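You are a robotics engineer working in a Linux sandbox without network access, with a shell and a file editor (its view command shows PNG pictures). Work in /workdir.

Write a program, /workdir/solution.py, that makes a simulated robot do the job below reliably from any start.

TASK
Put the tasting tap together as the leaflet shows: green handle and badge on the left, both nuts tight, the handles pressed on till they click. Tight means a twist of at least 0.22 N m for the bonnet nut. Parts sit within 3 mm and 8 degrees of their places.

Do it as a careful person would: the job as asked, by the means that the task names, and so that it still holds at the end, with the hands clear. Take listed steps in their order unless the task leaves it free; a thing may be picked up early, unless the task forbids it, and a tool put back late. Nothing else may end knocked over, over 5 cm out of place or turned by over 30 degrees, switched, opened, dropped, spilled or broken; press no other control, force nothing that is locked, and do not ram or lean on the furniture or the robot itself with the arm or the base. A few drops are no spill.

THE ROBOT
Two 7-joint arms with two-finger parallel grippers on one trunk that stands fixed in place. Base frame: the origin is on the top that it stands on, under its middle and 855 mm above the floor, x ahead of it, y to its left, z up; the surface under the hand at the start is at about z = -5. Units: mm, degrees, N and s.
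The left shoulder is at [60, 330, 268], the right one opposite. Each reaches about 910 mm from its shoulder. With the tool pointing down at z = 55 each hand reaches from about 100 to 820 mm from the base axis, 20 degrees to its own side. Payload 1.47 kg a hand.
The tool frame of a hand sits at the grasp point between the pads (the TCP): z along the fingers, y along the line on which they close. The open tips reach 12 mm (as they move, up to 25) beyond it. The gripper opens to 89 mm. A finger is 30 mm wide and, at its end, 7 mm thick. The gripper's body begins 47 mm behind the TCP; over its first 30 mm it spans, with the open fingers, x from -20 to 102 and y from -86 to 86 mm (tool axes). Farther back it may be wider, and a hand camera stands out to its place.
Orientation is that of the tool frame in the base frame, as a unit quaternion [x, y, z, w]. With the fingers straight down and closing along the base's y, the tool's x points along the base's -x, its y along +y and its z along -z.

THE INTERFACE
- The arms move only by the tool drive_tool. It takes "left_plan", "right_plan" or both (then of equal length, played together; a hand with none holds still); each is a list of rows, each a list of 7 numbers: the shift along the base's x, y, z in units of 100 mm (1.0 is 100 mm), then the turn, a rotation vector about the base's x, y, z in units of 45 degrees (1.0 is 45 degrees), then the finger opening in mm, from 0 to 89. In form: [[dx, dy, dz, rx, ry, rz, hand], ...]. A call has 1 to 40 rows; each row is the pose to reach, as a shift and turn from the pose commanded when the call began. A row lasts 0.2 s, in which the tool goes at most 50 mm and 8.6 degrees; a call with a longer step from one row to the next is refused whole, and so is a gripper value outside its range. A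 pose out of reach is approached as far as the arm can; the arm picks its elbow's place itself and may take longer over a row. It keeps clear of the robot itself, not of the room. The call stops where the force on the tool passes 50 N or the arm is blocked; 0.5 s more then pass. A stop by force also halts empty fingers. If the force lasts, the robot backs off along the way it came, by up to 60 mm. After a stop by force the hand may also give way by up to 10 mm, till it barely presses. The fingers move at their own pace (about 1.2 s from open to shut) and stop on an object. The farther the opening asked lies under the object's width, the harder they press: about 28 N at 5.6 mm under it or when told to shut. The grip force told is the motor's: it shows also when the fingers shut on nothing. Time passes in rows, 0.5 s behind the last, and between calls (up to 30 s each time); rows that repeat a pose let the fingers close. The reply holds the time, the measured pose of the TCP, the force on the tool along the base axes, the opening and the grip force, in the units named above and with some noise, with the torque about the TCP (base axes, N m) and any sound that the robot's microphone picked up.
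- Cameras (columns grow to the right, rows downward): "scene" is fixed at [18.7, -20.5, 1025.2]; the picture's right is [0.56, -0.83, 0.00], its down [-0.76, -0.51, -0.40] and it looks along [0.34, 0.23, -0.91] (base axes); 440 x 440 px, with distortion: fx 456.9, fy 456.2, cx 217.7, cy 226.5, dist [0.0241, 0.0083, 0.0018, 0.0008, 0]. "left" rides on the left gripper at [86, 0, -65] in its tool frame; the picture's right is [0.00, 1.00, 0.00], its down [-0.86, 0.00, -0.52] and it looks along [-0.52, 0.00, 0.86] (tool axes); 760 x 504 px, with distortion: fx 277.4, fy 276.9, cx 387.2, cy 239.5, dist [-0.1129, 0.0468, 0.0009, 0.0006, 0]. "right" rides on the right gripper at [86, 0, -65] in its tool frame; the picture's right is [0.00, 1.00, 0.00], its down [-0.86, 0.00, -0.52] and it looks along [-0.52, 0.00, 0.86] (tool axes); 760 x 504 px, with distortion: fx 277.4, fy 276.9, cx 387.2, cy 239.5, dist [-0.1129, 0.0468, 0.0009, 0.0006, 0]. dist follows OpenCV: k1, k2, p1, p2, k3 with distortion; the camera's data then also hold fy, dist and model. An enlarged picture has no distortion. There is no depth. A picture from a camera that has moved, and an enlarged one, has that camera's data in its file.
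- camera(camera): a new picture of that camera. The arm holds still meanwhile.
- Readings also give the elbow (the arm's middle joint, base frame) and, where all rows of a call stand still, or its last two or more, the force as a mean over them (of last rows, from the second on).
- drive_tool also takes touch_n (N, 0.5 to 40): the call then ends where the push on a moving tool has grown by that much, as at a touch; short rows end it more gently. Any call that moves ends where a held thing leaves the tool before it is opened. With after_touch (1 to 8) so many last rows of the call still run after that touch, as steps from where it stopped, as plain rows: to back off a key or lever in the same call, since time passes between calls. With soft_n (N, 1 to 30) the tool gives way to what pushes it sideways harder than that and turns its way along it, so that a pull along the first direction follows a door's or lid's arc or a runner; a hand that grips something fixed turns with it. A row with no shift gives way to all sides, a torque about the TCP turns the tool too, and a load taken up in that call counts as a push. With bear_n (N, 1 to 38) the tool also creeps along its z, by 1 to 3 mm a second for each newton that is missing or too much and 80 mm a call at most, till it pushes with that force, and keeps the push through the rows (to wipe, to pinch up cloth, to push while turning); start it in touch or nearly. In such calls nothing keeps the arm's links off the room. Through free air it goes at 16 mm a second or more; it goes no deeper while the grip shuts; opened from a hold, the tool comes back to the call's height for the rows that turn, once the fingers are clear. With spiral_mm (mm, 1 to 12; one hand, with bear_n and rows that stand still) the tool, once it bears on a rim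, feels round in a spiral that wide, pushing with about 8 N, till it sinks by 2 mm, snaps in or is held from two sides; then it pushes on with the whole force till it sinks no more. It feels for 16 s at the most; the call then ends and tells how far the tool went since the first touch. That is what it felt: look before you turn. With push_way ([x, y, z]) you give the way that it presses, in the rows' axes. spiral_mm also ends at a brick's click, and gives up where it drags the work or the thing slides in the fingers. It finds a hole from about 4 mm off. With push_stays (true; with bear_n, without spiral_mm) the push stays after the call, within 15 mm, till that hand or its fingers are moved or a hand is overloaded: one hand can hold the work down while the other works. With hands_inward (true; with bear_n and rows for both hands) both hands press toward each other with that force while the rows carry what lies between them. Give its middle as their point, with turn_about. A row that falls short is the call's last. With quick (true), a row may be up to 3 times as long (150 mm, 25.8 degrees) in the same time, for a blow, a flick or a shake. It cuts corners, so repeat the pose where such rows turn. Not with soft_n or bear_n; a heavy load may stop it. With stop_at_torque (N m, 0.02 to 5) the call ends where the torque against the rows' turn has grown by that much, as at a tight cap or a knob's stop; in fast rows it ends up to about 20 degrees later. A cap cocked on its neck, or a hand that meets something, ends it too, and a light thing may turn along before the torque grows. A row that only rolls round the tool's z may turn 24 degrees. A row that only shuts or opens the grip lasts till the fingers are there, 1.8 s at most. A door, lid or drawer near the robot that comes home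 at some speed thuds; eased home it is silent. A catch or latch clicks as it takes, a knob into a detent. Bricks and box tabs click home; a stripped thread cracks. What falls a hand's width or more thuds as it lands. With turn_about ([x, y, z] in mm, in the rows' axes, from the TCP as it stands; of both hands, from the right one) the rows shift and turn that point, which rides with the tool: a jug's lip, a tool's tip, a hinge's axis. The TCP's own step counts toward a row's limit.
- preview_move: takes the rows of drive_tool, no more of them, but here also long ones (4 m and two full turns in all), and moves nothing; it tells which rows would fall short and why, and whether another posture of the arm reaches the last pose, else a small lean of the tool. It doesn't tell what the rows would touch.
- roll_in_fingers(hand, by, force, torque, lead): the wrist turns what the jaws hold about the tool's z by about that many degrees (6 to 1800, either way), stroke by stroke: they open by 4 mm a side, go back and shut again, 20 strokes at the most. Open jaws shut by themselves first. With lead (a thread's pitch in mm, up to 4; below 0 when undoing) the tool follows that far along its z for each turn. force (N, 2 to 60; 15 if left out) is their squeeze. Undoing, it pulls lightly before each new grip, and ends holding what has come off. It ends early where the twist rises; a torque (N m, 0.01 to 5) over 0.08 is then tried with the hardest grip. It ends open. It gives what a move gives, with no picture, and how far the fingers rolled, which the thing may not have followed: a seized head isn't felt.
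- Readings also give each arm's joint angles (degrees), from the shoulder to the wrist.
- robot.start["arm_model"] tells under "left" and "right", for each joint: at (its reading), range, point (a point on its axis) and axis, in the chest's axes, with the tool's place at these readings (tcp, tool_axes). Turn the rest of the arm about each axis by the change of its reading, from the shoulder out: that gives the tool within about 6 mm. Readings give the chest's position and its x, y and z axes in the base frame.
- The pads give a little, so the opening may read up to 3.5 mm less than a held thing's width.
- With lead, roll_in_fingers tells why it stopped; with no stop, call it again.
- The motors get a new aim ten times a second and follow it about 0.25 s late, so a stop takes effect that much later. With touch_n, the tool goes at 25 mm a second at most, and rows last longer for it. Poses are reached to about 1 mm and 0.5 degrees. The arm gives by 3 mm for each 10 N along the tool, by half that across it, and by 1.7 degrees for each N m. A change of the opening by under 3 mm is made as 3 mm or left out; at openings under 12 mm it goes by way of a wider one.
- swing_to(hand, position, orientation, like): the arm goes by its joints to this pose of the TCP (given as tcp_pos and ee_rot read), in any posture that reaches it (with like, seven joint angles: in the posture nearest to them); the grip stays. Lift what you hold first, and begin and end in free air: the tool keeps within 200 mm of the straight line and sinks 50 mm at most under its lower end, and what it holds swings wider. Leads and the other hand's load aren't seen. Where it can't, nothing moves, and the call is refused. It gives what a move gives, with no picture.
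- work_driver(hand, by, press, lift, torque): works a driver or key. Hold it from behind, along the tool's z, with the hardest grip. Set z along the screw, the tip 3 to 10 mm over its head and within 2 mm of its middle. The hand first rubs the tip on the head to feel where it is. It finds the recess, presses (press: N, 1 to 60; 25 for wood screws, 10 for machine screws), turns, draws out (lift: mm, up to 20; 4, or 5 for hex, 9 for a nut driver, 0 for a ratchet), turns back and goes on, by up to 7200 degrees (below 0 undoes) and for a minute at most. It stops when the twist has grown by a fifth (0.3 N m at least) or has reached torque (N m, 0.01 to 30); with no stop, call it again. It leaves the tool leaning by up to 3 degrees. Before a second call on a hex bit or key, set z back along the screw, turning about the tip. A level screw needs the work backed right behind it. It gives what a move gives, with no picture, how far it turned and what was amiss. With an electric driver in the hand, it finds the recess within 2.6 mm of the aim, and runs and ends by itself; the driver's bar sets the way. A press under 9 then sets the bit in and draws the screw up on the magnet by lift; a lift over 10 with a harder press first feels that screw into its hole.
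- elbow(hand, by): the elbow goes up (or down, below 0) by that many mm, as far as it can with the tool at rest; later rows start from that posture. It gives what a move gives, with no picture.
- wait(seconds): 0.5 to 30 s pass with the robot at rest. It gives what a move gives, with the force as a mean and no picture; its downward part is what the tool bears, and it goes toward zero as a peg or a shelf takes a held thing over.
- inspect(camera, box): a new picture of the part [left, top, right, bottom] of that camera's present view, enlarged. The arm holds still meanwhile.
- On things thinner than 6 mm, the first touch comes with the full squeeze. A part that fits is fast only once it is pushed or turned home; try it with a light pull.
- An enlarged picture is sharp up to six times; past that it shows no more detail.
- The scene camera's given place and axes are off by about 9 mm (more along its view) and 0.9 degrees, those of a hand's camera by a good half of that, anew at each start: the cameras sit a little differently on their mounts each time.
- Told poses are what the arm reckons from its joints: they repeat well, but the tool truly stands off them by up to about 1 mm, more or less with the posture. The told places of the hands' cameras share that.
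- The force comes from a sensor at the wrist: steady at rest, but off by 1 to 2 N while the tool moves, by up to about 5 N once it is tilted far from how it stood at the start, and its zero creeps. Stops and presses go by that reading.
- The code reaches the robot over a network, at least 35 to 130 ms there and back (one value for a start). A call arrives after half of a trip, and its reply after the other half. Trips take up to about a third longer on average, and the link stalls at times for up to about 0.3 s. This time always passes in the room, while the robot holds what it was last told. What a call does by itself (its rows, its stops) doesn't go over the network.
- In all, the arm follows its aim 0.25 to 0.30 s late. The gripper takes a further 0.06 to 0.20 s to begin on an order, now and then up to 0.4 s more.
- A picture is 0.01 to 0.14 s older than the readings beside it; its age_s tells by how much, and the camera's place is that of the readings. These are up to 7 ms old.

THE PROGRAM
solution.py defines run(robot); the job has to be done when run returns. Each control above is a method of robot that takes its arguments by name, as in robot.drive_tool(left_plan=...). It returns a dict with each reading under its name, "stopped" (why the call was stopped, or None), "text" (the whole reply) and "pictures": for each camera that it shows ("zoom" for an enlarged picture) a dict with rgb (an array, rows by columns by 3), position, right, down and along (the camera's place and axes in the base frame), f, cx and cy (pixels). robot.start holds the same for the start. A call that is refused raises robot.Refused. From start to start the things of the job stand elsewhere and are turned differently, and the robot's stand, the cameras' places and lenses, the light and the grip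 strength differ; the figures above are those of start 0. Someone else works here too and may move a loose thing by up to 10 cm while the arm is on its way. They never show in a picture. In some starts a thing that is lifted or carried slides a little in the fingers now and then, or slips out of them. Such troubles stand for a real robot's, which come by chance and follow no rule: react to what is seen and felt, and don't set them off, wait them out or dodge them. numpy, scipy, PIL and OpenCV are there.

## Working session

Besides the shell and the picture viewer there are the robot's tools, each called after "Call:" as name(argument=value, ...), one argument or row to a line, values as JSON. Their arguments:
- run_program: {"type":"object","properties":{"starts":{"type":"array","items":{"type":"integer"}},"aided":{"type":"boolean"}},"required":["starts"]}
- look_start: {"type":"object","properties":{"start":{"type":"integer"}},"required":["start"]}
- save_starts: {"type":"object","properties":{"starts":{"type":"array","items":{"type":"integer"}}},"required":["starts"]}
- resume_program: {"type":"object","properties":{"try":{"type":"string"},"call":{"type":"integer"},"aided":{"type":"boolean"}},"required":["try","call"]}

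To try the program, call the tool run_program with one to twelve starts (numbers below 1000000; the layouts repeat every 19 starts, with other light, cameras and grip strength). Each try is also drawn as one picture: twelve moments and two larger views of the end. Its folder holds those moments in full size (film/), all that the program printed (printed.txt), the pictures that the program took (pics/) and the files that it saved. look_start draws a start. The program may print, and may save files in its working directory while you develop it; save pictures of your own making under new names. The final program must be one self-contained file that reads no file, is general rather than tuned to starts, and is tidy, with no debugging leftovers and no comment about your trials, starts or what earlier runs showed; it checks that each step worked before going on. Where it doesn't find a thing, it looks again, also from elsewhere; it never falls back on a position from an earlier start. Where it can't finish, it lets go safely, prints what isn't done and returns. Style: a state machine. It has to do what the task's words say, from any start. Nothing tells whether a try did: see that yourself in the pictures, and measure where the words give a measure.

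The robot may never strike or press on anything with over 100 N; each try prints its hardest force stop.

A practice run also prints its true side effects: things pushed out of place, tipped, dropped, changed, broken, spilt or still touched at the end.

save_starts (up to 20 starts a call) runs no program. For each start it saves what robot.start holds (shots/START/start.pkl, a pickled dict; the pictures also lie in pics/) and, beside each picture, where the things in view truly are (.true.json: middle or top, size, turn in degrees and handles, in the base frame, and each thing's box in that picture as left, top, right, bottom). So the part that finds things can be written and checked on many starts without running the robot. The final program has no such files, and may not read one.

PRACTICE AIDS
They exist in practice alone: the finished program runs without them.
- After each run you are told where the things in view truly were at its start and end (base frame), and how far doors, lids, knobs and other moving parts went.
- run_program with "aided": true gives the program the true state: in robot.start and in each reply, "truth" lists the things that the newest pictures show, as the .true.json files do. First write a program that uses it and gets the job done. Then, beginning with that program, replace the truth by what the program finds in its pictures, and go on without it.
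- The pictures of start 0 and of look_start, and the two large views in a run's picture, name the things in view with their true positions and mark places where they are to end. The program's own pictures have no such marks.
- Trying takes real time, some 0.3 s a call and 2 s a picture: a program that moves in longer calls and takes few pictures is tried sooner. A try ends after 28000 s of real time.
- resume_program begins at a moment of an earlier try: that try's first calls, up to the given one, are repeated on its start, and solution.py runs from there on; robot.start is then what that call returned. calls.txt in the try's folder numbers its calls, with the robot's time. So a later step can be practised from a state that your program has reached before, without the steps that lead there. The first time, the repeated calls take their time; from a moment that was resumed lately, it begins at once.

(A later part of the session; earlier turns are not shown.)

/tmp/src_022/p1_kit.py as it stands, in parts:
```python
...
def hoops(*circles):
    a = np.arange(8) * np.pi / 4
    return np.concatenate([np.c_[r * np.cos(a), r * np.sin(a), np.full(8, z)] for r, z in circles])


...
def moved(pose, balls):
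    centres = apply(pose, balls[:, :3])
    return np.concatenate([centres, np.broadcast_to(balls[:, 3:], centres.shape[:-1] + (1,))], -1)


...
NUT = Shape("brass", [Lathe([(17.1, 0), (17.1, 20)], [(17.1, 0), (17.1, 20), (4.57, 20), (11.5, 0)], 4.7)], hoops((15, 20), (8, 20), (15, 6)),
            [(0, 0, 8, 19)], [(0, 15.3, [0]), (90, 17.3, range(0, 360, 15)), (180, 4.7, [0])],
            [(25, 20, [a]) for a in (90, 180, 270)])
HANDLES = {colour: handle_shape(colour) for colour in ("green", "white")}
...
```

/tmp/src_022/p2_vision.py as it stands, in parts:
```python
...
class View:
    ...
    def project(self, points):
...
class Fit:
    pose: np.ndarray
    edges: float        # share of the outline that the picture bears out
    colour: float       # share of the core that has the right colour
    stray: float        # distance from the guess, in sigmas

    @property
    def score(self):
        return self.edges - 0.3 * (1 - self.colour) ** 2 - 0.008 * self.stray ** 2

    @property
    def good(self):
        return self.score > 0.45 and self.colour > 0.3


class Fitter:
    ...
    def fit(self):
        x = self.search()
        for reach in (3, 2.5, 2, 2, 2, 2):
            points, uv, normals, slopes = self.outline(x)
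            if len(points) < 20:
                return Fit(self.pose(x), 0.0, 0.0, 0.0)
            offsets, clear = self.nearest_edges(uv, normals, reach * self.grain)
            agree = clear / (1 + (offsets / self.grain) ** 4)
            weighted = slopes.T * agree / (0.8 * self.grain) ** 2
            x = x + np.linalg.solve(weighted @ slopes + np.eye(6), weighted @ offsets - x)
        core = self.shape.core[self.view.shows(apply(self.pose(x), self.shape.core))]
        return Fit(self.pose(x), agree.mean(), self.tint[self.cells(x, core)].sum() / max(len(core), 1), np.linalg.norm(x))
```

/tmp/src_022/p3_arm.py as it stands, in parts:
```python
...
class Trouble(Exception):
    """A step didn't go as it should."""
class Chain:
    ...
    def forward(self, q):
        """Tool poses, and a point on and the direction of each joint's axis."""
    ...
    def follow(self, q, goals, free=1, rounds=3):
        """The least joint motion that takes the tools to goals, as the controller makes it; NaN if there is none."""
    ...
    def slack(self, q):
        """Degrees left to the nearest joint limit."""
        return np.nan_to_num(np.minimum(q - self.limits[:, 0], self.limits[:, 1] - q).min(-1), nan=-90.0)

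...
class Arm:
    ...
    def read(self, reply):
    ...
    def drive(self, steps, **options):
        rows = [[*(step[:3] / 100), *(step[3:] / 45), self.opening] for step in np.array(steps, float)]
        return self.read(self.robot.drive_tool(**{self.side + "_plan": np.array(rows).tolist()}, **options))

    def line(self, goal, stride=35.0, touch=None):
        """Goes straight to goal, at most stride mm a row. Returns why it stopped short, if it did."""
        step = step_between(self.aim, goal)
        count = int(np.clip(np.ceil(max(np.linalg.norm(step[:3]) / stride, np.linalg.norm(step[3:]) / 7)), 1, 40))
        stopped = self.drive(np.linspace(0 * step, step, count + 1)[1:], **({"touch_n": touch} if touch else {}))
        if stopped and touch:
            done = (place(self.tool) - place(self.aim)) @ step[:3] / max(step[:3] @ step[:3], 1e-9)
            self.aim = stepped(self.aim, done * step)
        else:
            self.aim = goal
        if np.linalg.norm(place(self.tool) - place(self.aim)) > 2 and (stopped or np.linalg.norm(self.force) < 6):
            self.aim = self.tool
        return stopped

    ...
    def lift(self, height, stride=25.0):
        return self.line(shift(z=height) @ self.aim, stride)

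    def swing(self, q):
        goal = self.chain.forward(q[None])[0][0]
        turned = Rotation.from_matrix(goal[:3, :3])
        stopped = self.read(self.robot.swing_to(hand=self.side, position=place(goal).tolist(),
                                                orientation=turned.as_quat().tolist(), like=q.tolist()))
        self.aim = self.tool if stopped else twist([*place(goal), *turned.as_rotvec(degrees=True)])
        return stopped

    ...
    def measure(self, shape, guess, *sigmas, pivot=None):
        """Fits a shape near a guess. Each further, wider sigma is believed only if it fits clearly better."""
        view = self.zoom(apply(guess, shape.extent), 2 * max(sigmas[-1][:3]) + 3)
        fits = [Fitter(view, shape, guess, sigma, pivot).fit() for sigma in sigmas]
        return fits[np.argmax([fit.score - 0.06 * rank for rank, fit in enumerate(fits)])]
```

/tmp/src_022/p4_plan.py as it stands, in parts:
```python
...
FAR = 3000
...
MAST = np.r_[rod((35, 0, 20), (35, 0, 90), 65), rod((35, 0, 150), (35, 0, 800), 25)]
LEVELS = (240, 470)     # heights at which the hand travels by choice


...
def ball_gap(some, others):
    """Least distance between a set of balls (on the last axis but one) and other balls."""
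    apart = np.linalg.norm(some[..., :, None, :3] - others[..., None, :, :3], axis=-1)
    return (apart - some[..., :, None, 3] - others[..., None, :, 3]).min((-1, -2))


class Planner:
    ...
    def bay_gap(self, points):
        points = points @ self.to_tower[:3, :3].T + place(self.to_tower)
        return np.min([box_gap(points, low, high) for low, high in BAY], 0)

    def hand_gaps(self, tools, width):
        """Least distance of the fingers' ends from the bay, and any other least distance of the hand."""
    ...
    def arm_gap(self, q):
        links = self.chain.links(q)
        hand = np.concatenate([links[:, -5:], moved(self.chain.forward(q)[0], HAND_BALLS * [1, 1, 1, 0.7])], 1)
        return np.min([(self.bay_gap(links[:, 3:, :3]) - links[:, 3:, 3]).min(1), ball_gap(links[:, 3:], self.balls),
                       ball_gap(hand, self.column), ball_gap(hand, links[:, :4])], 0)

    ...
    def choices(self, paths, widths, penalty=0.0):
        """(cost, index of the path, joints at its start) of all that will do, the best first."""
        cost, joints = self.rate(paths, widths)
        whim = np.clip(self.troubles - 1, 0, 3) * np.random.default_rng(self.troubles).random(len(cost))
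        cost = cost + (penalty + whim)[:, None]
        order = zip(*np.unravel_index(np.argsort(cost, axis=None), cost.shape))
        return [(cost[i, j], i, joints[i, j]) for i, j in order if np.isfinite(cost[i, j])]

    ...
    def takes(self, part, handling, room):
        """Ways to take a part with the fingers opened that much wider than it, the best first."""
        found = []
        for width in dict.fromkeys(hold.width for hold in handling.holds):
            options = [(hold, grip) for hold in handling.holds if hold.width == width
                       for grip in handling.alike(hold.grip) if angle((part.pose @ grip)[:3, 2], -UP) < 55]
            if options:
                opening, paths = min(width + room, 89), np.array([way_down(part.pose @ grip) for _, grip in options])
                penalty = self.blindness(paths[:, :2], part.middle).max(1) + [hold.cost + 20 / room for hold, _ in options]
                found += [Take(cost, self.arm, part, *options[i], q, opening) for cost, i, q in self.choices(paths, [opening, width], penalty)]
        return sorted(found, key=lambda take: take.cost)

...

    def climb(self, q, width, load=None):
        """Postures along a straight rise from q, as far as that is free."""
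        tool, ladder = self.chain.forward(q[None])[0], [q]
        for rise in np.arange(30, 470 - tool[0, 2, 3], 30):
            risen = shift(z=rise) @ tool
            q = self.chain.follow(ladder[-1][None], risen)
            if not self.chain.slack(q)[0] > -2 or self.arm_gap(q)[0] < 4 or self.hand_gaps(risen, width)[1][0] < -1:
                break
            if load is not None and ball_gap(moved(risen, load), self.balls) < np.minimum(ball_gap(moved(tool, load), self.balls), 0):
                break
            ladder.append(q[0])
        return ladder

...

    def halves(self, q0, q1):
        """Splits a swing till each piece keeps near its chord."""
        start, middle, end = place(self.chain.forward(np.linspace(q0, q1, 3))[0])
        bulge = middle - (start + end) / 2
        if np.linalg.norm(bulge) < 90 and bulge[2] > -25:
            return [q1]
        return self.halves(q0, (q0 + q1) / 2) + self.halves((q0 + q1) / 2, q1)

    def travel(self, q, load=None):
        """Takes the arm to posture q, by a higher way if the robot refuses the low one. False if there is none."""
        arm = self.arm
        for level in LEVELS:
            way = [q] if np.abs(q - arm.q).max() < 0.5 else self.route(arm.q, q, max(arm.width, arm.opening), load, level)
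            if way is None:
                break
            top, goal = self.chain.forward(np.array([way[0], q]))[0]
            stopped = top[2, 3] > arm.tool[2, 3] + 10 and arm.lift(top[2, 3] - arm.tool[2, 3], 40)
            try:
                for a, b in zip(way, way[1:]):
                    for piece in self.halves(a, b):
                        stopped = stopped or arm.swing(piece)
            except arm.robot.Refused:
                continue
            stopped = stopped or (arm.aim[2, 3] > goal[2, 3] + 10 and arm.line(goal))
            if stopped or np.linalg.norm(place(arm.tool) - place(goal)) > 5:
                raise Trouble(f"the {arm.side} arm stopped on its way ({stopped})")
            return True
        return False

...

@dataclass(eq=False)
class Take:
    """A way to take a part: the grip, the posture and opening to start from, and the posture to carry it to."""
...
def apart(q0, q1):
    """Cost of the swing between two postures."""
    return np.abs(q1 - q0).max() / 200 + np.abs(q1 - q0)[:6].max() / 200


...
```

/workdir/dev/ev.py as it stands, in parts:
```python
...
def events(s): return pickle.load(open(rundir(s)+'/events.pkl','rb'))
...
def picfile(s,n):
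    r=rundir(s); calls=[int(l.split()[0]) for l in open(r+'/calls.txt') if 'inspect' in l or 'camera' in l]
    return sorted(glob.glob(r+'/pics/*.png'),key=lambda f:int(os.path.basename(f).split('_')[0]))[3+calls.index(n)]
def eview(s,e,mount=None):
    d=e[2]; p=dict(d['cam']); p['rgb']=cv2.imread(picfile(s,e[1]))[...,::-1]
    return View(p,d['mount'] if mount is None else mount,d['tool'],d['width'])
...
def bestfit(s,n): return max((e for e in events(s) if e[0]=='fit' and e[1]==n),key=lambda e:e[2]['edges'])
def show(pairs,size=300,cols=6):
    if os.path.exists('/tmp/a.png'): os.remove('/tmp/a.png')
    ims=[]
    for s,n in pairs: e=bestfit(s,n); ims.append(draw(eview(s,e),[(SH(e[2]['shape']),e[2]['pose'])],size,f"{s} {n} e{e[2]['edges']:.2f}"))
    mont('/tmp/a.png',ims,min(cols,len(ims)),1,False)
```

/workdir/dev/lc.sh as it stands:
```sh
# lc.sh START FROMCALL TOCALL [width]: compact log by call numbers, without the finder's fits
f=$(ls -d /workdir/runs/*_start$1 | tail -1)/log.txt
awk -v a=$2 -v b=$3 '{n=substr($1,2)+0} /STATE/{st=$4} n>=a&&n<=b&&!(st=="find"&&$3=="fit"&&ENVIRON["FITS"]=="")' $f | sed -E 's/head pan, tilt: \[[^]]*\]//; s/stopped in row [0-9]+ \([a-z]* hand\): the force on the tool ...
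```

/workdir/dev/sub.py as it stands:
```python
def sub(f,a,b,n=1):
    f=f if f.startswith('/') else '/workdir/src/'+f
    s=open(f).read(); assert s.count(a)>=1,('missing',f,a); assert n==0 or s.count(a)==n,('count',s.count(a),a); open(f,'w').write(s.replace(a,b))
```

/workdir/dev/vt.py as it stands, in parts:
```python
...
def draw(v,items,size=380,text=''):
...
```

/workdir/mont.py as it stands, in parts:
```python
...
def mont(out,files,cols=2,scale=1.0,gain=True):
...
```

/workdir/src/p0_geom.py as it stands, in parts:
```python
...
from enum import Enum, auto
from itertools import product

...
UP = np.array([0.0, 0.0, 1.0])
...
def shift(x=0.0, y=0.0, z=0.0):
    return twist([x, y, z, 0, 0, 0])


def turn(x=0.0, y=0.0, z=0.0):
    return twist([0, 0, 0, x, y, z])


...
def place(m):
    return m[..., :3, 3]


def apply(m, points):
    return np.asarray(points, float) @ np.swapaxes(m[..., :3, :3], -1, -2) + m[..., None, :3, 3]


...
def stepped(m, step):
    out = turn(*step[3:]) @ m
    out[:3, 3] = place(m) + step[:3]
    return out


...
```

View /tmp/a.png

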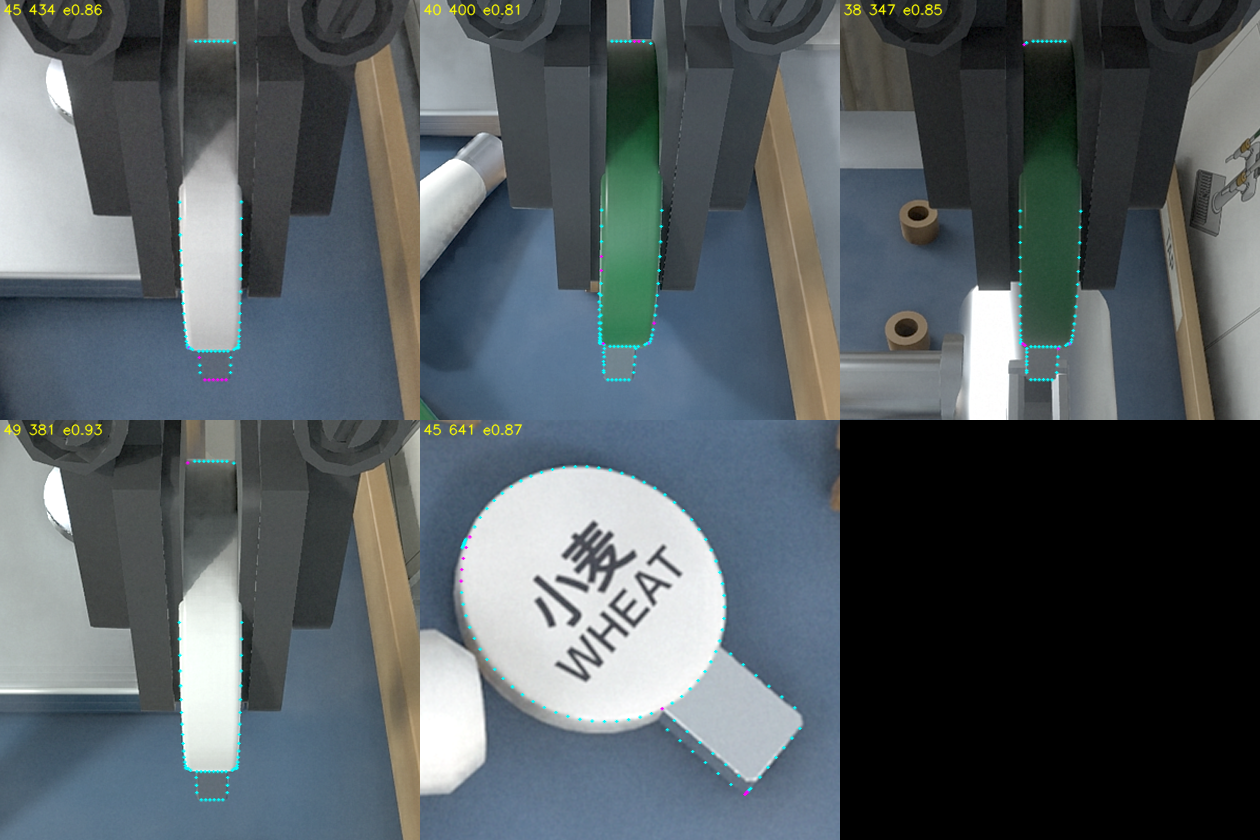

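```bash
cd /workdir && sh dev/lc.sh 45 476 523 170 | head -22; echo ==== 47; sh dev/lc.sh 47 64 84 190 | head -40
```

```text
[476] drive r (58.0,-31.5,315.8 t11.3@-91 x@92) w 7.9 
[476] set_down white badge
[477] swing r (90.3,-252.3,218.9 t11.2@88 x@-90) w 7.9 dq 0 
[478] drive r (90.5,-252.0,128.6 t11.2@89 x@-90) F [1. 0.3 0.7] w 7.9 
[479] drive r (90.3,-251.3,72.6 t11.2@88 x@-90) F [0.7 0.2 1.1] w 7.9 T TOUCH
[480] drive r (90.5,-251.0,72.6 t11.3@89 x@-90) F [0.6 0.2 1.3] w 7.9 T TOUCH
[481] drive r (94.1,-251.0,60.1 t11.7@86 x@-90) F [0.7 0.2 1.6] w 7.9 {'bear_n': 10, 'push_way': [0, 0, -1], 'spiral_mm': 3} the right tool went since the first touch: [3
[482] drive r (94.1,-251.0,60.1 t11.7@86 x@-90) w 22.0 
[483] drive r (90.0,-251.8,129.4 t11.2@88 x@-90) w 22.0 
[483] find white badge
[484] drive r (89.8,-251.1,219.3 t11.2@88 x@-90) w 22.0 
[485] swing r (29.8,-215.2,400.2 t0.1@171 x@-10) w 22.0 dq 7 
[506] swing r (19.9,-279.9,399.9 t0.1@-139 x@-90) w 22.0 dq 1 
[507] swing l (30.2,185.0,400.4 t0.1@-179 x@10) w 32.8 dq 0 
[514] swing l (19.9,250.6,400.1 t0.2@-5 x@90) w 32.8 dq 0 
[515] swing r (-40.0,-124.8,399.9 t0.1@-177 x@-165) w 22.0 dq 11 
[523] cpu 15
[523] approach white badge
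[523] TROUBLE approach white badge Trouble('the white badge is out of reach')
[523] recover white badge
==== 47
[64] find drip grid
[70] approach drip grid
[71] drive l (19.9,249.9,399.6 t0.2@-177 x@90) w 28.1 
[72] swing l (72.6,225.2,262.2 t11.7@179 x@-0) w 28.1 dq 2 
[73] drive l (72.7,225.5,112.3 t11.7@180 x@0) w 28.1 
[73] grasp drip grid
[75] fit GRID (90.3,224.8,0.2 t0.2@-13 x@0) [1.2 -0.3 -2.7] e0.85 c1.00 s0.83
[75] fit GRID (90.3,224.8,0.2 t0.1@-34 x@0) [1.2 -0.3 -2.7] e0.85 c1.00 s0.84
[76] drive l (73.4,225.5,74.4 t11.7@179 x@0) w 28.1 T 
[78] fit GRID (90.5,224.9,-0.0 t0.2@-19 x@0) [0.3 0.1 -0.2] e0.83 c1.00 s0.83
[78] fit GRID (90.2,224.9,-0.1 t0.3@-171 x@0) [-0.1 0.1 -0.3] e0.81 c1.00 s0.81
[79] drive l (74.4,224.8,39.8 t11.7@179 x@0) w 28.1 T 
[80] drive l (74.1,224.9,39.5 t11.7@179 x@0) w 8.1 
[81] drive l (74.1,224.9,39.5 t11.7@180 x@0) w 8.1 
[82] drive l (73.7,225.3,75.0 t11.7@179 x@0) F [-0.1 -0.1 -1.1] w 8.1 
[83] drive l (73.3,224.9,109.1 t11.7@179 x@-0) w 8.1 
[83] carry drip grid
```

View /workdir/runs/022_start47/film.png

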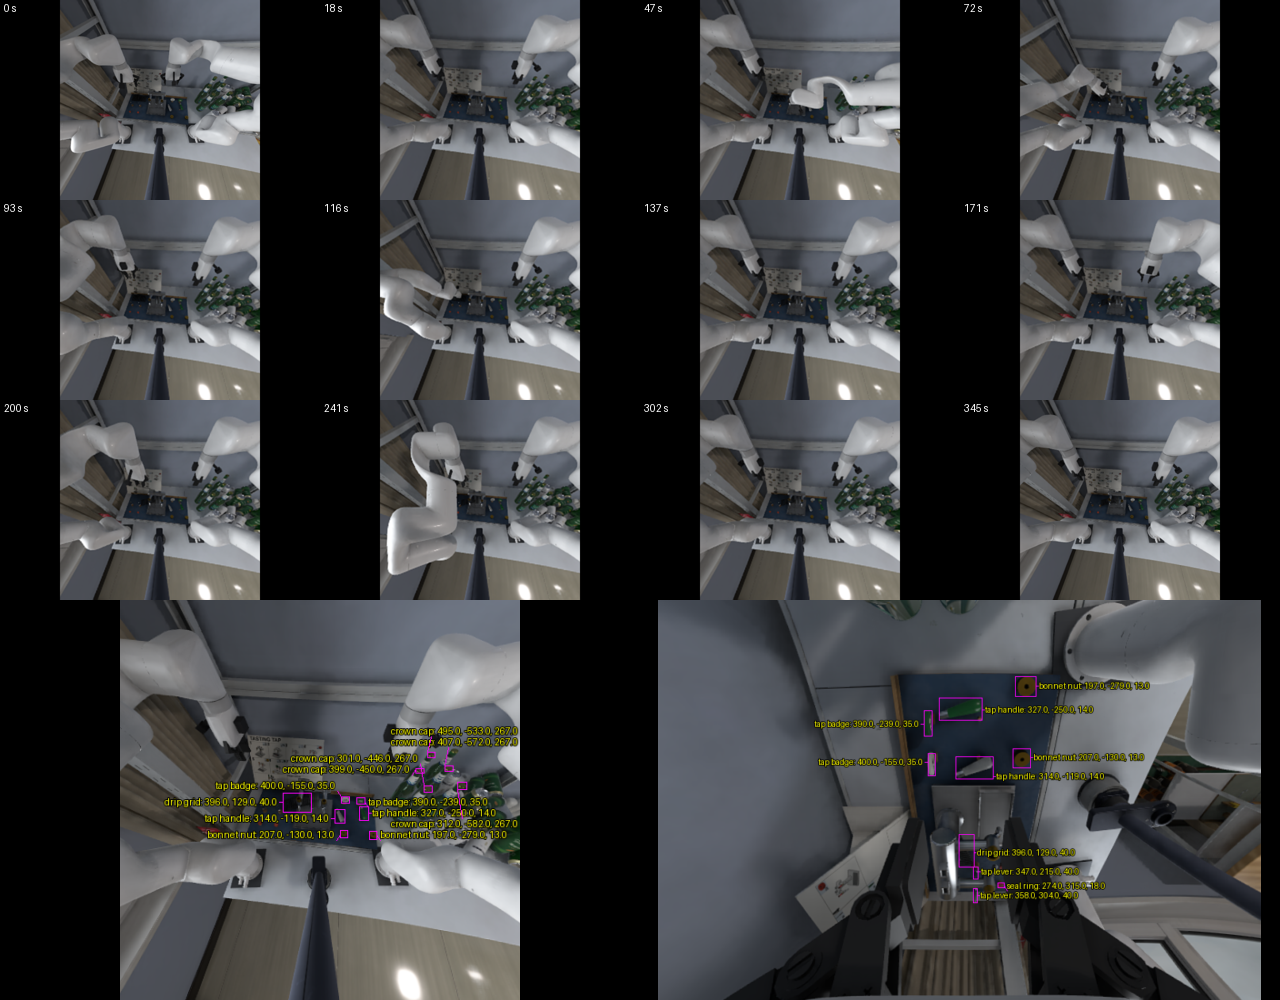

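```bash
cd /workdir && FITS=1 sh dev/lc.sh 47 84 106 190 | grep -v "LEVER\|RING" | head -24; python - <<'EOF'
exec(open('/workdir/dev/ev.py').read())
es=[e for e in events(47) if e[0]=='fit' and e[2]['shape']=='GRID' and e[1]>88]
print([(e[1],round(e[2]['edges'],2)) for e in es if e[2]['edges']>.45])
t=[x for e in events(47) if e[0]=='truth' and e[1]>90 for x in e[2] if x['name']=='drip grid'][-1]; print(t)
ns=sorted({e[1] for e in es if e[2]['edges']>.45}); show([(47,n) for n in (ns[0],ns[len(ns)//3],ns[2*len(ns)//3])],420,3)
EOF
grep -B6 -A3 "held thing left" runs/021_start43/log.txt | head -12 | cut -c1-100
```

```text
[85] fit GRID (90.0,225.3,69.7 t0.2@-162 x@0) [-0.4 0.1 -0.2] e0.80 c1.00 s0.79
[85] fit GRID (90.0,225.3,69.7 t0.2@-173 x@0) [-0.4 0.2 -0.2] e0.79 c1.00 s0.79
[86] drive l (74.2,224.7,259.9 t11.7@180 x@0) F [-0.1 -0.2 -1.1] w 8.1 
[87] swing l (5.0,88.8,304.2 t11.6@178 x@-0) F [0.1 1.6 -0.4] w 0.0 dq 23 | heard: thud | stopped (left hand): the held thing left the tool
[87] TROUBLE carry drip grid Trouble('the left arm stopped on its way (stopped (left hand): the held thing left the tool)')
[87] recover drip grid
[88] drive l (5.7,90.0,362.1 t11.4@178 x@-0) w 0.0 
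[89] drive l (5.6,89.8,362.4 t11.4@178 x@-0) w 40.0 
[89] find drip grid
[90] swing l (20.0,250.4,400.0 t0.1@49 x@90) w 40.0 dq 1 
[95] fit GRID (45.0,112.6,1.5 t10.4@-55 x@12) [1. 2.6 1.5] e0.55 c0.89 s0.52
[95] fit GRID (42.4,139.4,3.8 t15.3@102 x@13) [-1.6 -2.6 3.8] e0.41 c0.80 s0.34
[96] fit GRID (53.6,78.0,9.4 t6.9@-54 x@12) [1.6 -4. -2.6] e0.52 c0.92 s0.48
[96] fit GRID (56.4,51.4,11.9 t9.4@-9 x@10) [-3.6 1.4 -0.1] e0.45 c0.87 s0.43
[97] fit GRID (74.6,101.2,1.6 t3.9@128 x@29) [-1.4 -4.8 1.6] e0.27 c0.55 s0.17
[98] fit GRID (18.7,128.9,-0.9 t12.2@74 x@30) [2.7 -1.1 -0.9] e0.26 c0.63 s0.17
[99] fit GRID (29.7,170.9,-0.3 t4.9@-178 x@16) [1.7 0.9 -0.3] e0.32 c0.56 s0.26
[100] fit GRID (85.4,72.6,10.8 t3.5@149 x@69) [1.4 -1.4 -1.2] e0.24 c0.54 s0.16
[102] approach drip grid
[102] TROUBLE approach drip grid Trouble('the drip grid is out of reach')
[102] recover drip grid
[103] drive l (19.4,250.3,459.9 t0.2@94 x@90) w 40.0 
[104] drive l (19.4,250.2,459.6 t0.1@49 x@90) w 40.0 
[104] find drip grid
[(95, np.float64(0.55)), (96, np.float64(0.52)), (96, np.float64(0.45)), (110, np.float64(0.62)), (111, np.float64(0.52)), (111, np.float64(0.46)), (125, np.float64(0.62)), (168, np.float64(0.5)), (182, np.float64(0.59)), (199, np.float64(0.5)), (226, np.float64(0.56)), (227, np.float64(0.51)), (242, np.float64(0.48)), (270, np.float64(0.52)), (270, np.float64(0.45)), (271, np.float64(0.51)), (271, np.float64(0.47)), (274, np.float64(0.45)), (314, np.float64(0.61)), (315, np.float64(0.55)), (315, np.float64(0.45)), (328, np.float64(0.6)), (329, np.float64(0.51)), (329, np.float64(0.47)), (343, np.float64(0.47)), (344, np.float64(0.5)), (344, np.float64(0.47)), (358, np.float64(0.56)), (359, np.float64(0.49)), (359, np.float64(0.46)), (372, np.float64(0.57))]
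{'name': 'drip grid', 'centre': [396.0, 129.0, 40.0], 'size': [168.0, 74.0, 30.0], 'yaw': -84.0, 'tilt': 16, 'foot_top_z': [3.0, 77.0]}
[412 722s]     drive r (-49.6,-245.6,61.4 tilt 28.9@-173 x@8) q [  50   -9  -33  162 -117    6  115]
[413 723s]     drive r (-49.7,-244.1,101.8 tilt 28.9@-173 x@8) q [ 44 -24 -28 170 -79  11  75] F [-0
[413 723s] STATE carry green handle
[415 724s]   fit HANDLE_green (23.4,-234.6,78.6 tilt 86.8@-173 x@-161) moved [ 0.3 -0.1  0.2] e0.81 
[415 724s]   fit HANDLE_green (23.4,-234.6,78.8 tilt 87.1@-173 x@-161) moved [ 0.3 -0.1  0.5] e0.80 
[415 724s]   fit HANDLE_green (23.4,-234.6,78.8 tilt 87.1@-173 x@-162) moved [ 0.3 -0.1  0.5] e0.81 
[416 726s]     drive r (-49.9,-244.2,191.7 tilt 28.9@-173 x@8) q [ 55 -49 -27 168 -49  38  50] F [-0
[416 726s] TROUBLE carry green handle Trouble('the right arm stopped on its way (stopped in row 3 (r
[416 726s] STATE recover green handle
[417 728s]     drive r (-50.3,-243.8,251.9 tilt 28.8@-173 x@8) q [ 58 -55 -23 161 -41  50  45] F [-0
[418 730s]     drive r (-50.3,-243.8,251.8 tilt 28.8@-173 x@8) q [ 58 -55 -23 161 -41  50  45] F [-0
```

View /tmp/a.png

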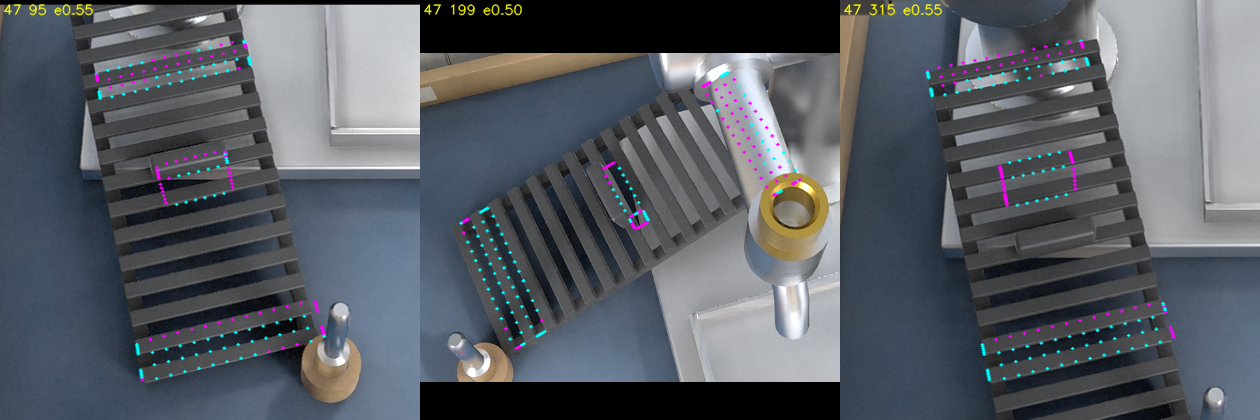

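```bash
cd /workdir
n=$(grep -m1 'STATE find white handle' runs/022_start53/log.txt | sed -E 's/\[([0-9]+).*/\1/'); echo $n; grep HANDLE_white runs/022_start53/log.txt | awk '{print $1,$5,$6,$7,$(NF-2),$(NF-1)}' | awk '$5>"e0.44"' | head -12;  FITS=1 sh dev/lc.sh 53 $n $((n+5)) | head -12; echo; FITS=1 sh dev/lc.sh 40 285 345 | grep "NUT\|TROUB\|grasp" | head -34
```

```text
500
[261 (14.1,-200.6,11.3 tilt 85.9@100 e0.80 c0.99
[307 (14.4,-200.5,11.0 tilt 85.7@100 e0.81 c0.99
[352 (14.4,-200.4,11.2 tilt 85.7@100 e0.81 c0.99
[386 (14.5,-200.5,10.8 tilt 85.8@100 e0.81 c0.99
[419 (14.4,-200.7,11.5 tilt 86.0@100 e0.78 c0.99
[537 (-83.6,-69.9,43.6 tilt 102.7@-2 e0.45 c0.51
[743 (-85.0,-73.2,38.9 tilt 102.1@-2 e0.47 c0.54
[773 (-176.1,322.0,-8.4 tilt 0.2@-40 e0.55 c0.31
[897 (14.2,-83.4,22.4 tilt 79.8@168 e0.47 c0.33
[500] fit HANDLE_green (-30.1,57.6,217.0 t0.1@-4 x@-0) [-0.1 0.1 0.] e0.87 c0.90 s0.86
[500] fit HANDLE_green (-30.1,57.6,217.0 t0.1@-4 x@-0) [-0.1 0.1 0.] e0.87 c0.90 s0.86
[500] find white handle
[501] swing r (19.9,-281.0,399.7 t0.3@-93 x@-90) w 40.0 dq 1 
[504] fit HANDLE_white (-6.2,-169.6,-0.0 t0.1@-175 x@0) [3.8 0.4 -0.] e0.18 c0.43 s0.05
[504] fit HANDLE_white (6.2,-161.7,0.7 t0.3@85 x@-0) [2.2 0.3 0.5] e0.37 c0.94 s0.36
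[505] fit HANDLE_white (-6.3,-253.5,0.0 t0.0@125 x@0) [3.7 1.5 0.] e0.19 c0.00 s-0.15

[293] grasp right bonnet nut
[295] fit NUT (-83.7,-349.7,-3.6 t19.7@-90 x@-90) [-1.6 -0.7 -2.5] e0.96 c0.37 s0.82
[295] fit NUT (-83.7,-349.6,-3.4 t20.0@-90 x@-90) [-1.5 -0.5 -2.4] e0.97 c0.37 s0.84
[298] fit NUT (-83.9,-349.6,-3.5 t19.8@-90 x@-90) [-0.2 0.2 0.1] e0.96 c0.25 s0.78
[298] fit NUT (-83.8,-349.4,-3.4 t20.1@-90 x@-90) [-0.1 0.4 0.2] e0.96 c0.25 s0.80
[298] TROUBLE grasp right bonnet nut Trouble('the right bonnet nut is no longer where it was')
[305] fit NUT (-91.7,-347.7,-1.1 t69.2@-30 x@-30) [1.6 -1.4 -9.4] e0.32 c0.83 s0.23
[305] fit NUT (-69.8,-361.8,6.6 t76.3@149 x@157) [-0.6 -3.8 -1.7] e0.28 c0.79 s0.20
[305] fit NUT (-91.2,-361.3,6.8 t75.2@43 x@36) [2.1 0.4 -1.5] e0.21 c0.88 s0.14
[305] fit NUT (-82.6,-370.7,7.0 t86.3@97 x@101) [-2.6 -5.9 -1.3] e0.27 c0.88 s0.23
[305] fit NUT (-82.2,-354.5,15.1 t165.5@-176 x@180) [1.8 -0.5 4.1] e0.42 c1.00 s0.37
[305] fit NUT (-85.9,-339.6,5.8 t91.8@-86 x@95) [-1.9 3.1 -2.5] e0.29 c0.96 s0.27
[305] fit NUT (-86.5,-353.9,-10.6 t7.4@-34 x@0) [-2.5 0.1 -1.6] e0.57 c1.00 s0.56
[305] fit NUT (-81.9,-349.1,-1.4 t18.7@-95 x@-176) [-8.4 4.9 1.5] e0.76 c0.88 s0.63
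[305] fit NUT (-87.5,-355.1,-9.0 t10.0@-4 x@88) [-3.5 1.4 -6.1] e0.64 c1.00 s0.49
[305] fit NUT (-82.4,-348.8,-1.1 t19.7@-90 x@-90) [1.6 -1.3 1.8] e0.94 c0.88 s0.92
[316] grasp right bonnet nut
[318] fit NUT (-83.6,-349.4,-3.3 t19.7@-90 x@-90) [-1.2 -0.6 -2.3] e0.96 c0.38 s0.83
[318] fit NUT (-83.6,-349.2,-3.2 t20.0@-90 x@-90) [-1.2 -0.5 -2.2] e0.96 c0.38 s0.84
[321] fit NUT (-83.9,-349.3,-3.9 t19.8@-90 x@-90) [-0.3 0. -0.6] e0.96 c0.25 s0.78
[321] fit NUT (-83.9,-349.2,-3.8 t20.1@-90 x@-90) [-0.3 0.2 -0.5] e0.96 c0.25 s0.79
[321] TROUBLE grasp right bonnet nut Trouble('the right bonnet nut is no longer where it was')
[328] fit NUT (-68.8,-363.4,5.2 t80.3@155 x@160) [0.3 -5.4 -3.1] e0.38 c0.68 s0.32
[328] fit NUT (-91.7,-348.5,-1.3 t69.5@-28 x@-21) [3.1 1.5 -9.6] e0.34 c0.81 s0.23
[328] fit NUT (-82.2,-370.8,5.5 t85.5@99 x@104) [-2.1 -6. -2.8] e0.22 c0.88 s0.18
[328] fit NUT (-82.3,-354.8,14.7 t165.6@-176 x@180) [1.7 -0.8 3.6] e0.46 c1.00 s0.40
[328] fit NUT (-74.3,-343.3,7.7 t83.1@-129 x@-132) [-1.1 3.8 -0.6] e0.29 c0.92 s0.26
[328] fit NUT (-86.7,-358.5,10.2 t94.9@49 x@-133) [4.1 6.3 1.9] e0.34 c0.50 s0.21
[328] fit NUT (-85.4,-340.0,8.2 t92.0@-85 x@104) [-1.4 3.1 -0.1] e0.30 c0.96 s0.26
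[328] fit NUT (-88.1,-355.3,-12.9 t9.7@-3 x@0) [-4.1 -1.3 -3.8] e0.64 c1.00 s0.60
[328] fit NUT (-82.1,-349.1,-0.8 t19.7@-90 x@-176) [-4.6 4.9 2.1] e0.94 c0.88 s0.80
[328] fit NUT (-87.0,-355.6,-7.2 t10.0@-3 x@88) [-3. 0.9 -4.3] e0.66 c1.00 s0.52
[328] fit NUT (-82.2,-349.1,-1.0 t19.7@-90 x@-90) [1.8 2.4 1.9] e0.93 c0.88 s0.90
[339] grasp right bonnet nut
```

```bash
cd /workdir && cat > /tmp/t.py <<'EOF'
exec(open('/workdir/dev/ev.py').read())
os.remove('/tmp/a.png')
e=bestfit(40,298); v=eview(40,e); a=draw(v,[(NUT,e[2]['pose'])],400,'40 298')
uv=v.project(apply(e[2]['pose'],NUT.core)).astype(int); print(v.rgb[uv[::3,1],uv[::3,0]].tolist())
e=bestfit(53,504); b=draw(eview(53,e),[(HANDLES['white'],e[2]['pose'])],400,'53 504')
c=cv2.imread(picfile(53,503))[...,::-1]; c=cv2.resize(c[0:260,250:510],(400,400),interpolation=cv2.INTER_CUBIC)
mont('/tmp/a.png',[a,b,c],3,1,False)
EOF
python /tmp/t.py
```

```text
[[137.0, 135.0, 117.0], [160.0, 154.0, 128.0], [132.0, 130.0, 108.0], [147.0, 145.0, 123.0], [130.0, 125.0, 102.0], [125.0, 123.0, 104.0], [85.0, 72.0, 30.0], [88.0, 70.0, 22.0]]
```

View /tmp/a.png

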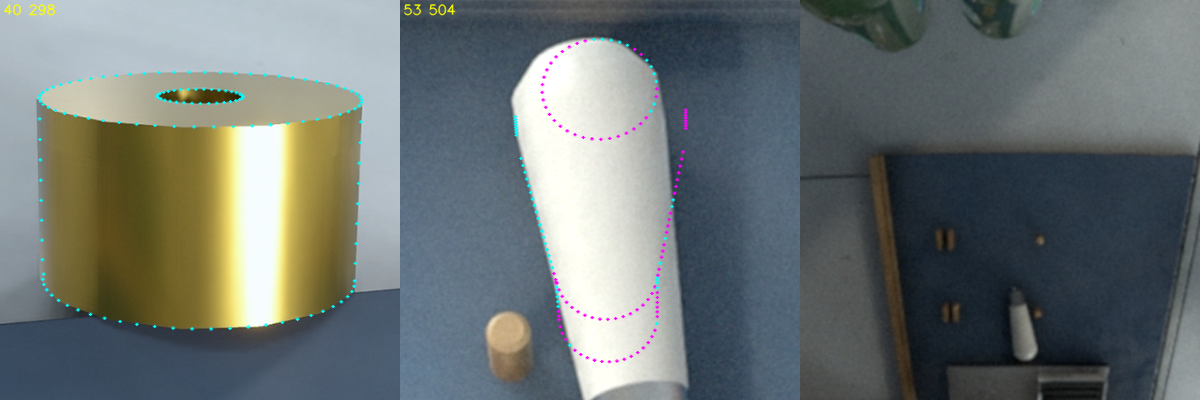

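```bash
cd /workdir && Q=1 sh dev/lc.sh 45 0 16 170; python - <<'EOF'
exec(open('/workdir/dev/sub.py').read())
# --- vision
sub('p2_vision.py','''    stray: float        # distance from the guess, in sigmas
''','''    stray: float        # distance from the guess, in sigmas
    points: int = 1     # how much of the outline is in view
''')
sub('p2_vision.py','self.score > 0.45 and self.colour > 0.3','self.score > 0.45 and (self.colour > 0.35 or self.edges > 0.75)')
sub('p2_vision.py','max(len(core), 1), np.linalg.norm(x))','max(len(core), 1), np.linalg.norm(x), len(points))')
sub('p3_arm.py','''fits[np.argmax([fit.score - 0.06 * rank for rank, fit in enumerate(fits)])]''',
 '''fits[np.argmax([fit.score * min(fit.points / fits[0].points, 1) - 0.06 * rank for rank, fit in enumerate(fits)])]''')
# --- arm
sub('p3_arm.py','''        stopped = self.drive(np.linspace(0 * step, step, count + 1)[1:], **({"touch_n": touch} if touch else {}))
        if stopped and touch:
            done = (place(self.tool) - place(self.aim)) @ step[:3] / max(step[:3] @ step[:3], 1e-9)
            self.aim = stepped(self.aim, done * step)
        else:
            self.aim = goal
''','''        return self.trace(np.linspace(0 * step, step, count + 1)[1:], touch)

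    def trace(self, steps, touch=None):
        """Goes through steps from the commanded pose, one a row."""
        stopped, step = self.drive(steps, **({"touch_n": touch} if touch else {})), steps[-1]
        done = (place(self.tool) - place(self.aim)) @ step[:3] / max(step[:3] @ step[:3], 1e-9) if stopped and touch else 1
        self.aim = stepped(self.aim, done * step)
''')
# --- planner
s=open('src/p4_plan.py').read()
i=s.index('    def climb(self'); j=s.index('    def halves(self')
s=s[:i]+'''    def gaps(self, q, width, load):
        """For each posture, how far the fingers' ends, the hand, the arm and the load keep off anything."""
        tools = self.chain.forward(q)[0]
        gaps = [*self.hand_gaps(tools, width), self.arm_gap(q) - 2]
        if load is not None:
            balls = moved(tools, load)
            gaps += [ball_gap(balls, self.balls), (self.bay_gap(balls[..., :3]) - balls[..., 3]).min(1)]
        return np.transpose(gaps)

    def climb(self, q, width, load=None):
        """Postures along a rise from q, as far as that is free. Low down, it steps aside from what is above."""
        ladder, least = [q], np.minimum(self.gaps(q[None], width, load) - 1, 2)

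        def step(q, shifts):
            q = self.chain.follow(q, shifts @ self.chain.forward(q)[0])
            return np.nan_to_num(q), np.minimum((self.gaps(np.nan_to_num(q), width, load) - least).min(1), 20 * (self.chain.slack(q) + 2))

        while len(ladder) < 17 and (height := self.chain.forward(ladder[-1][None])[0][0, 2, 3]) < 440:
            q, room = step(ladder[-1][None], RUNG)
            if room[0] < 0 and height < 200:
                q, room = step(np.tile(ladder[-1], (len(SIDESTEPS), 1)), SIDESTEPS)
                room = np.where(room < 0, room, FAR + step(q, RUNG @ RUNG)[1])
            if room.max() < 0:
                break
            ladder.append(q[room.argmax()])
        return np.array(ladder)

    def free(self, q0, q1, width, load):
        """Whether the straight way in joint space is clear."""
        gaps = self.gaps(np.linspace(q0, q1, 3 + int(np.abs((q1 - q0) * [1, 1, 1, 1, 1, 1, 0.4]).max() / 4)), width, load)
        out = 2 * np.arange(len(gaps))[:, None] - 2
        return (gaps >= np.minimum(18, np.minimum(gaps[0] + out, gaps[-1] + out[::-1]))).all()

    def route(self, q0, q1, width, load=None, level=0):
        """A rise from q0, postures to swing through and a descent to q1, as near a level as is free; or None."""
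        up, down = self.climb(q0, width, load), self.climb(q1, width, load)
        off_up, off_down = (np.abs(self.chain.forward(ladder)[0][:, 2, 3] - level) for ladder in (up, down))
        pairs = {(min(i, len(up) - 1), min(j, len(down) - 1)) for i, j in product((0, 1, 3, 5, 7, 9, 11, 13, 16), repeat=2)}
        for i, j in sorted(pairs, key=lambda pair: off_up[pair[0]] + off_down[pair[1]]):
            if self.free(up[i], down[j], width, load):
                return up[:i + 1], [], down[j::-1]
        stops = np.array([self.arm.tower @ shift(x, self.arm.sign * y, z) @ turn(z=spin) @ turn(x=180)
                          for x, y, z, spin in product((-40, 70), (60, 200), (300, 410), (0, 90, 180, 270))])
        detours = sorted((q for _, _, q in self.choices(stops[:, None], [width])), key=lambda q: apart(q0, q) + apart(q, q1))
        for q in detours[:40]:
            i = next((i for i in range(len(up))[::-3] if self.free(up[i], q, width, load)), None)
            j = next((j for j in range(len(down))[::-3] if i is not None and self.free(q, down[j], width, load)), None)
            if j is not None:
                return up[:i + 1], [q], down[j::-1]
        return None

'''+s[j:]
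i=s.index('    def travel(self'); j=s.index('@dataclass(eq=False)\nclass Take')
s=s[:i]+'''    def walk(self, ladder):
        """Moves the hand along the rungs of a rise or descent. Returns why it stopped short, if it did."""
        rungs = place(self.chain.forward(ladder)[0])
        return self.arm.trace(np.c_[rungs[1:] - rungs[0], 0 * rungs[1:]]) if len(ladder) > 1 else None

    def travel(self, q, load=None):
        """Takes the arm to posture q: a load by a low way, unless the robot refuses that. False if there is no way."""
        arm = self.arm
        for level in (240 if load is None else 0, 470):
            way = self.route(arm.q, q, max(arm.width, arm.opening), load, level)
            if way is None:
                break
            up, detour, down = way
            stopped = self.walk(up)
            try:
                for a, b in pairwise([up[-1], *detour, down[0]]):
                    for piece in self.halves(a, b):
                        stopped = stopped or arm.swing(piece)
            except arm.robot.Refused:
                continue
            stopped = stopped or self.walk(down)
            if stopped or np.linalg.norm(place(arm.tool) - place(self.chain.forward(q[None])[0][0])) > 5:
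                raise Trouble(f"the {arm.side} arm stopped on its way ({stopped})")
            return True
        return False

    def back_off(self):
        """Lifts the hand off what it touches, as far as there is room."""
        arm = self.arm
        if arm.tool[2, 3] < 380:
            arm.lift(15, 8)
            self.walk(self.climb(arm.q, arm.width)[:3])


'''+s[j:]
s=s.replace('''LEVELS = (240, 470)     # heights at which the hand travels by choice
''','''RUNG, SIDESTEPS = shift(z=30), np.array([shift(x, y, z) for x, y, z in hoops((30, 0))])
''')
open('src/p4_plan.py','w').write(s)
sub('p0_geom.py','import product','import pairwise, product')
sub('p4_plan.py','''-UP) < 55]''','''-UP) < 65]''')
EOF
```

```text
[0] survey drip grid
[6] drive r (115.2,-262.7,351.5 t0.3@108 x@172) q [-103 -76 51 73 85 131 175] w 40.0 
[6] TROUBLE survey drip grid Trouble('the right arm finds no way to its lookout')
[6] cpu 7
[6] recover drip grid
[6] survey drip grid
[11] drive r (111.9,-254.7,351.7 t0.3@106 x@170) q [-107 -79 45 73 91 136 175] w 40.0 
[12] swing r (19.6,-279.9,460.3 t0.2@-50 x@-90) q [-47 -2 82 78 3 102 114] w 40.0 dq 3 
[13] drive r (19.9,-280.3,339.6 t0.3@-77 x@-90) q [-39 -19 65 104 18 84 102] w 40.0 
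[14] drive l (106.7,240.1,399.6 t0.1@169 x@169) q [-51 -22 22 108 8 92 150] w 40.3 
[15] swing l (20.0,250.1,399.8 t0.2@-6 x@90) q [-28 -35 1 119 0 96 73] w 40.3 dq 1 
```

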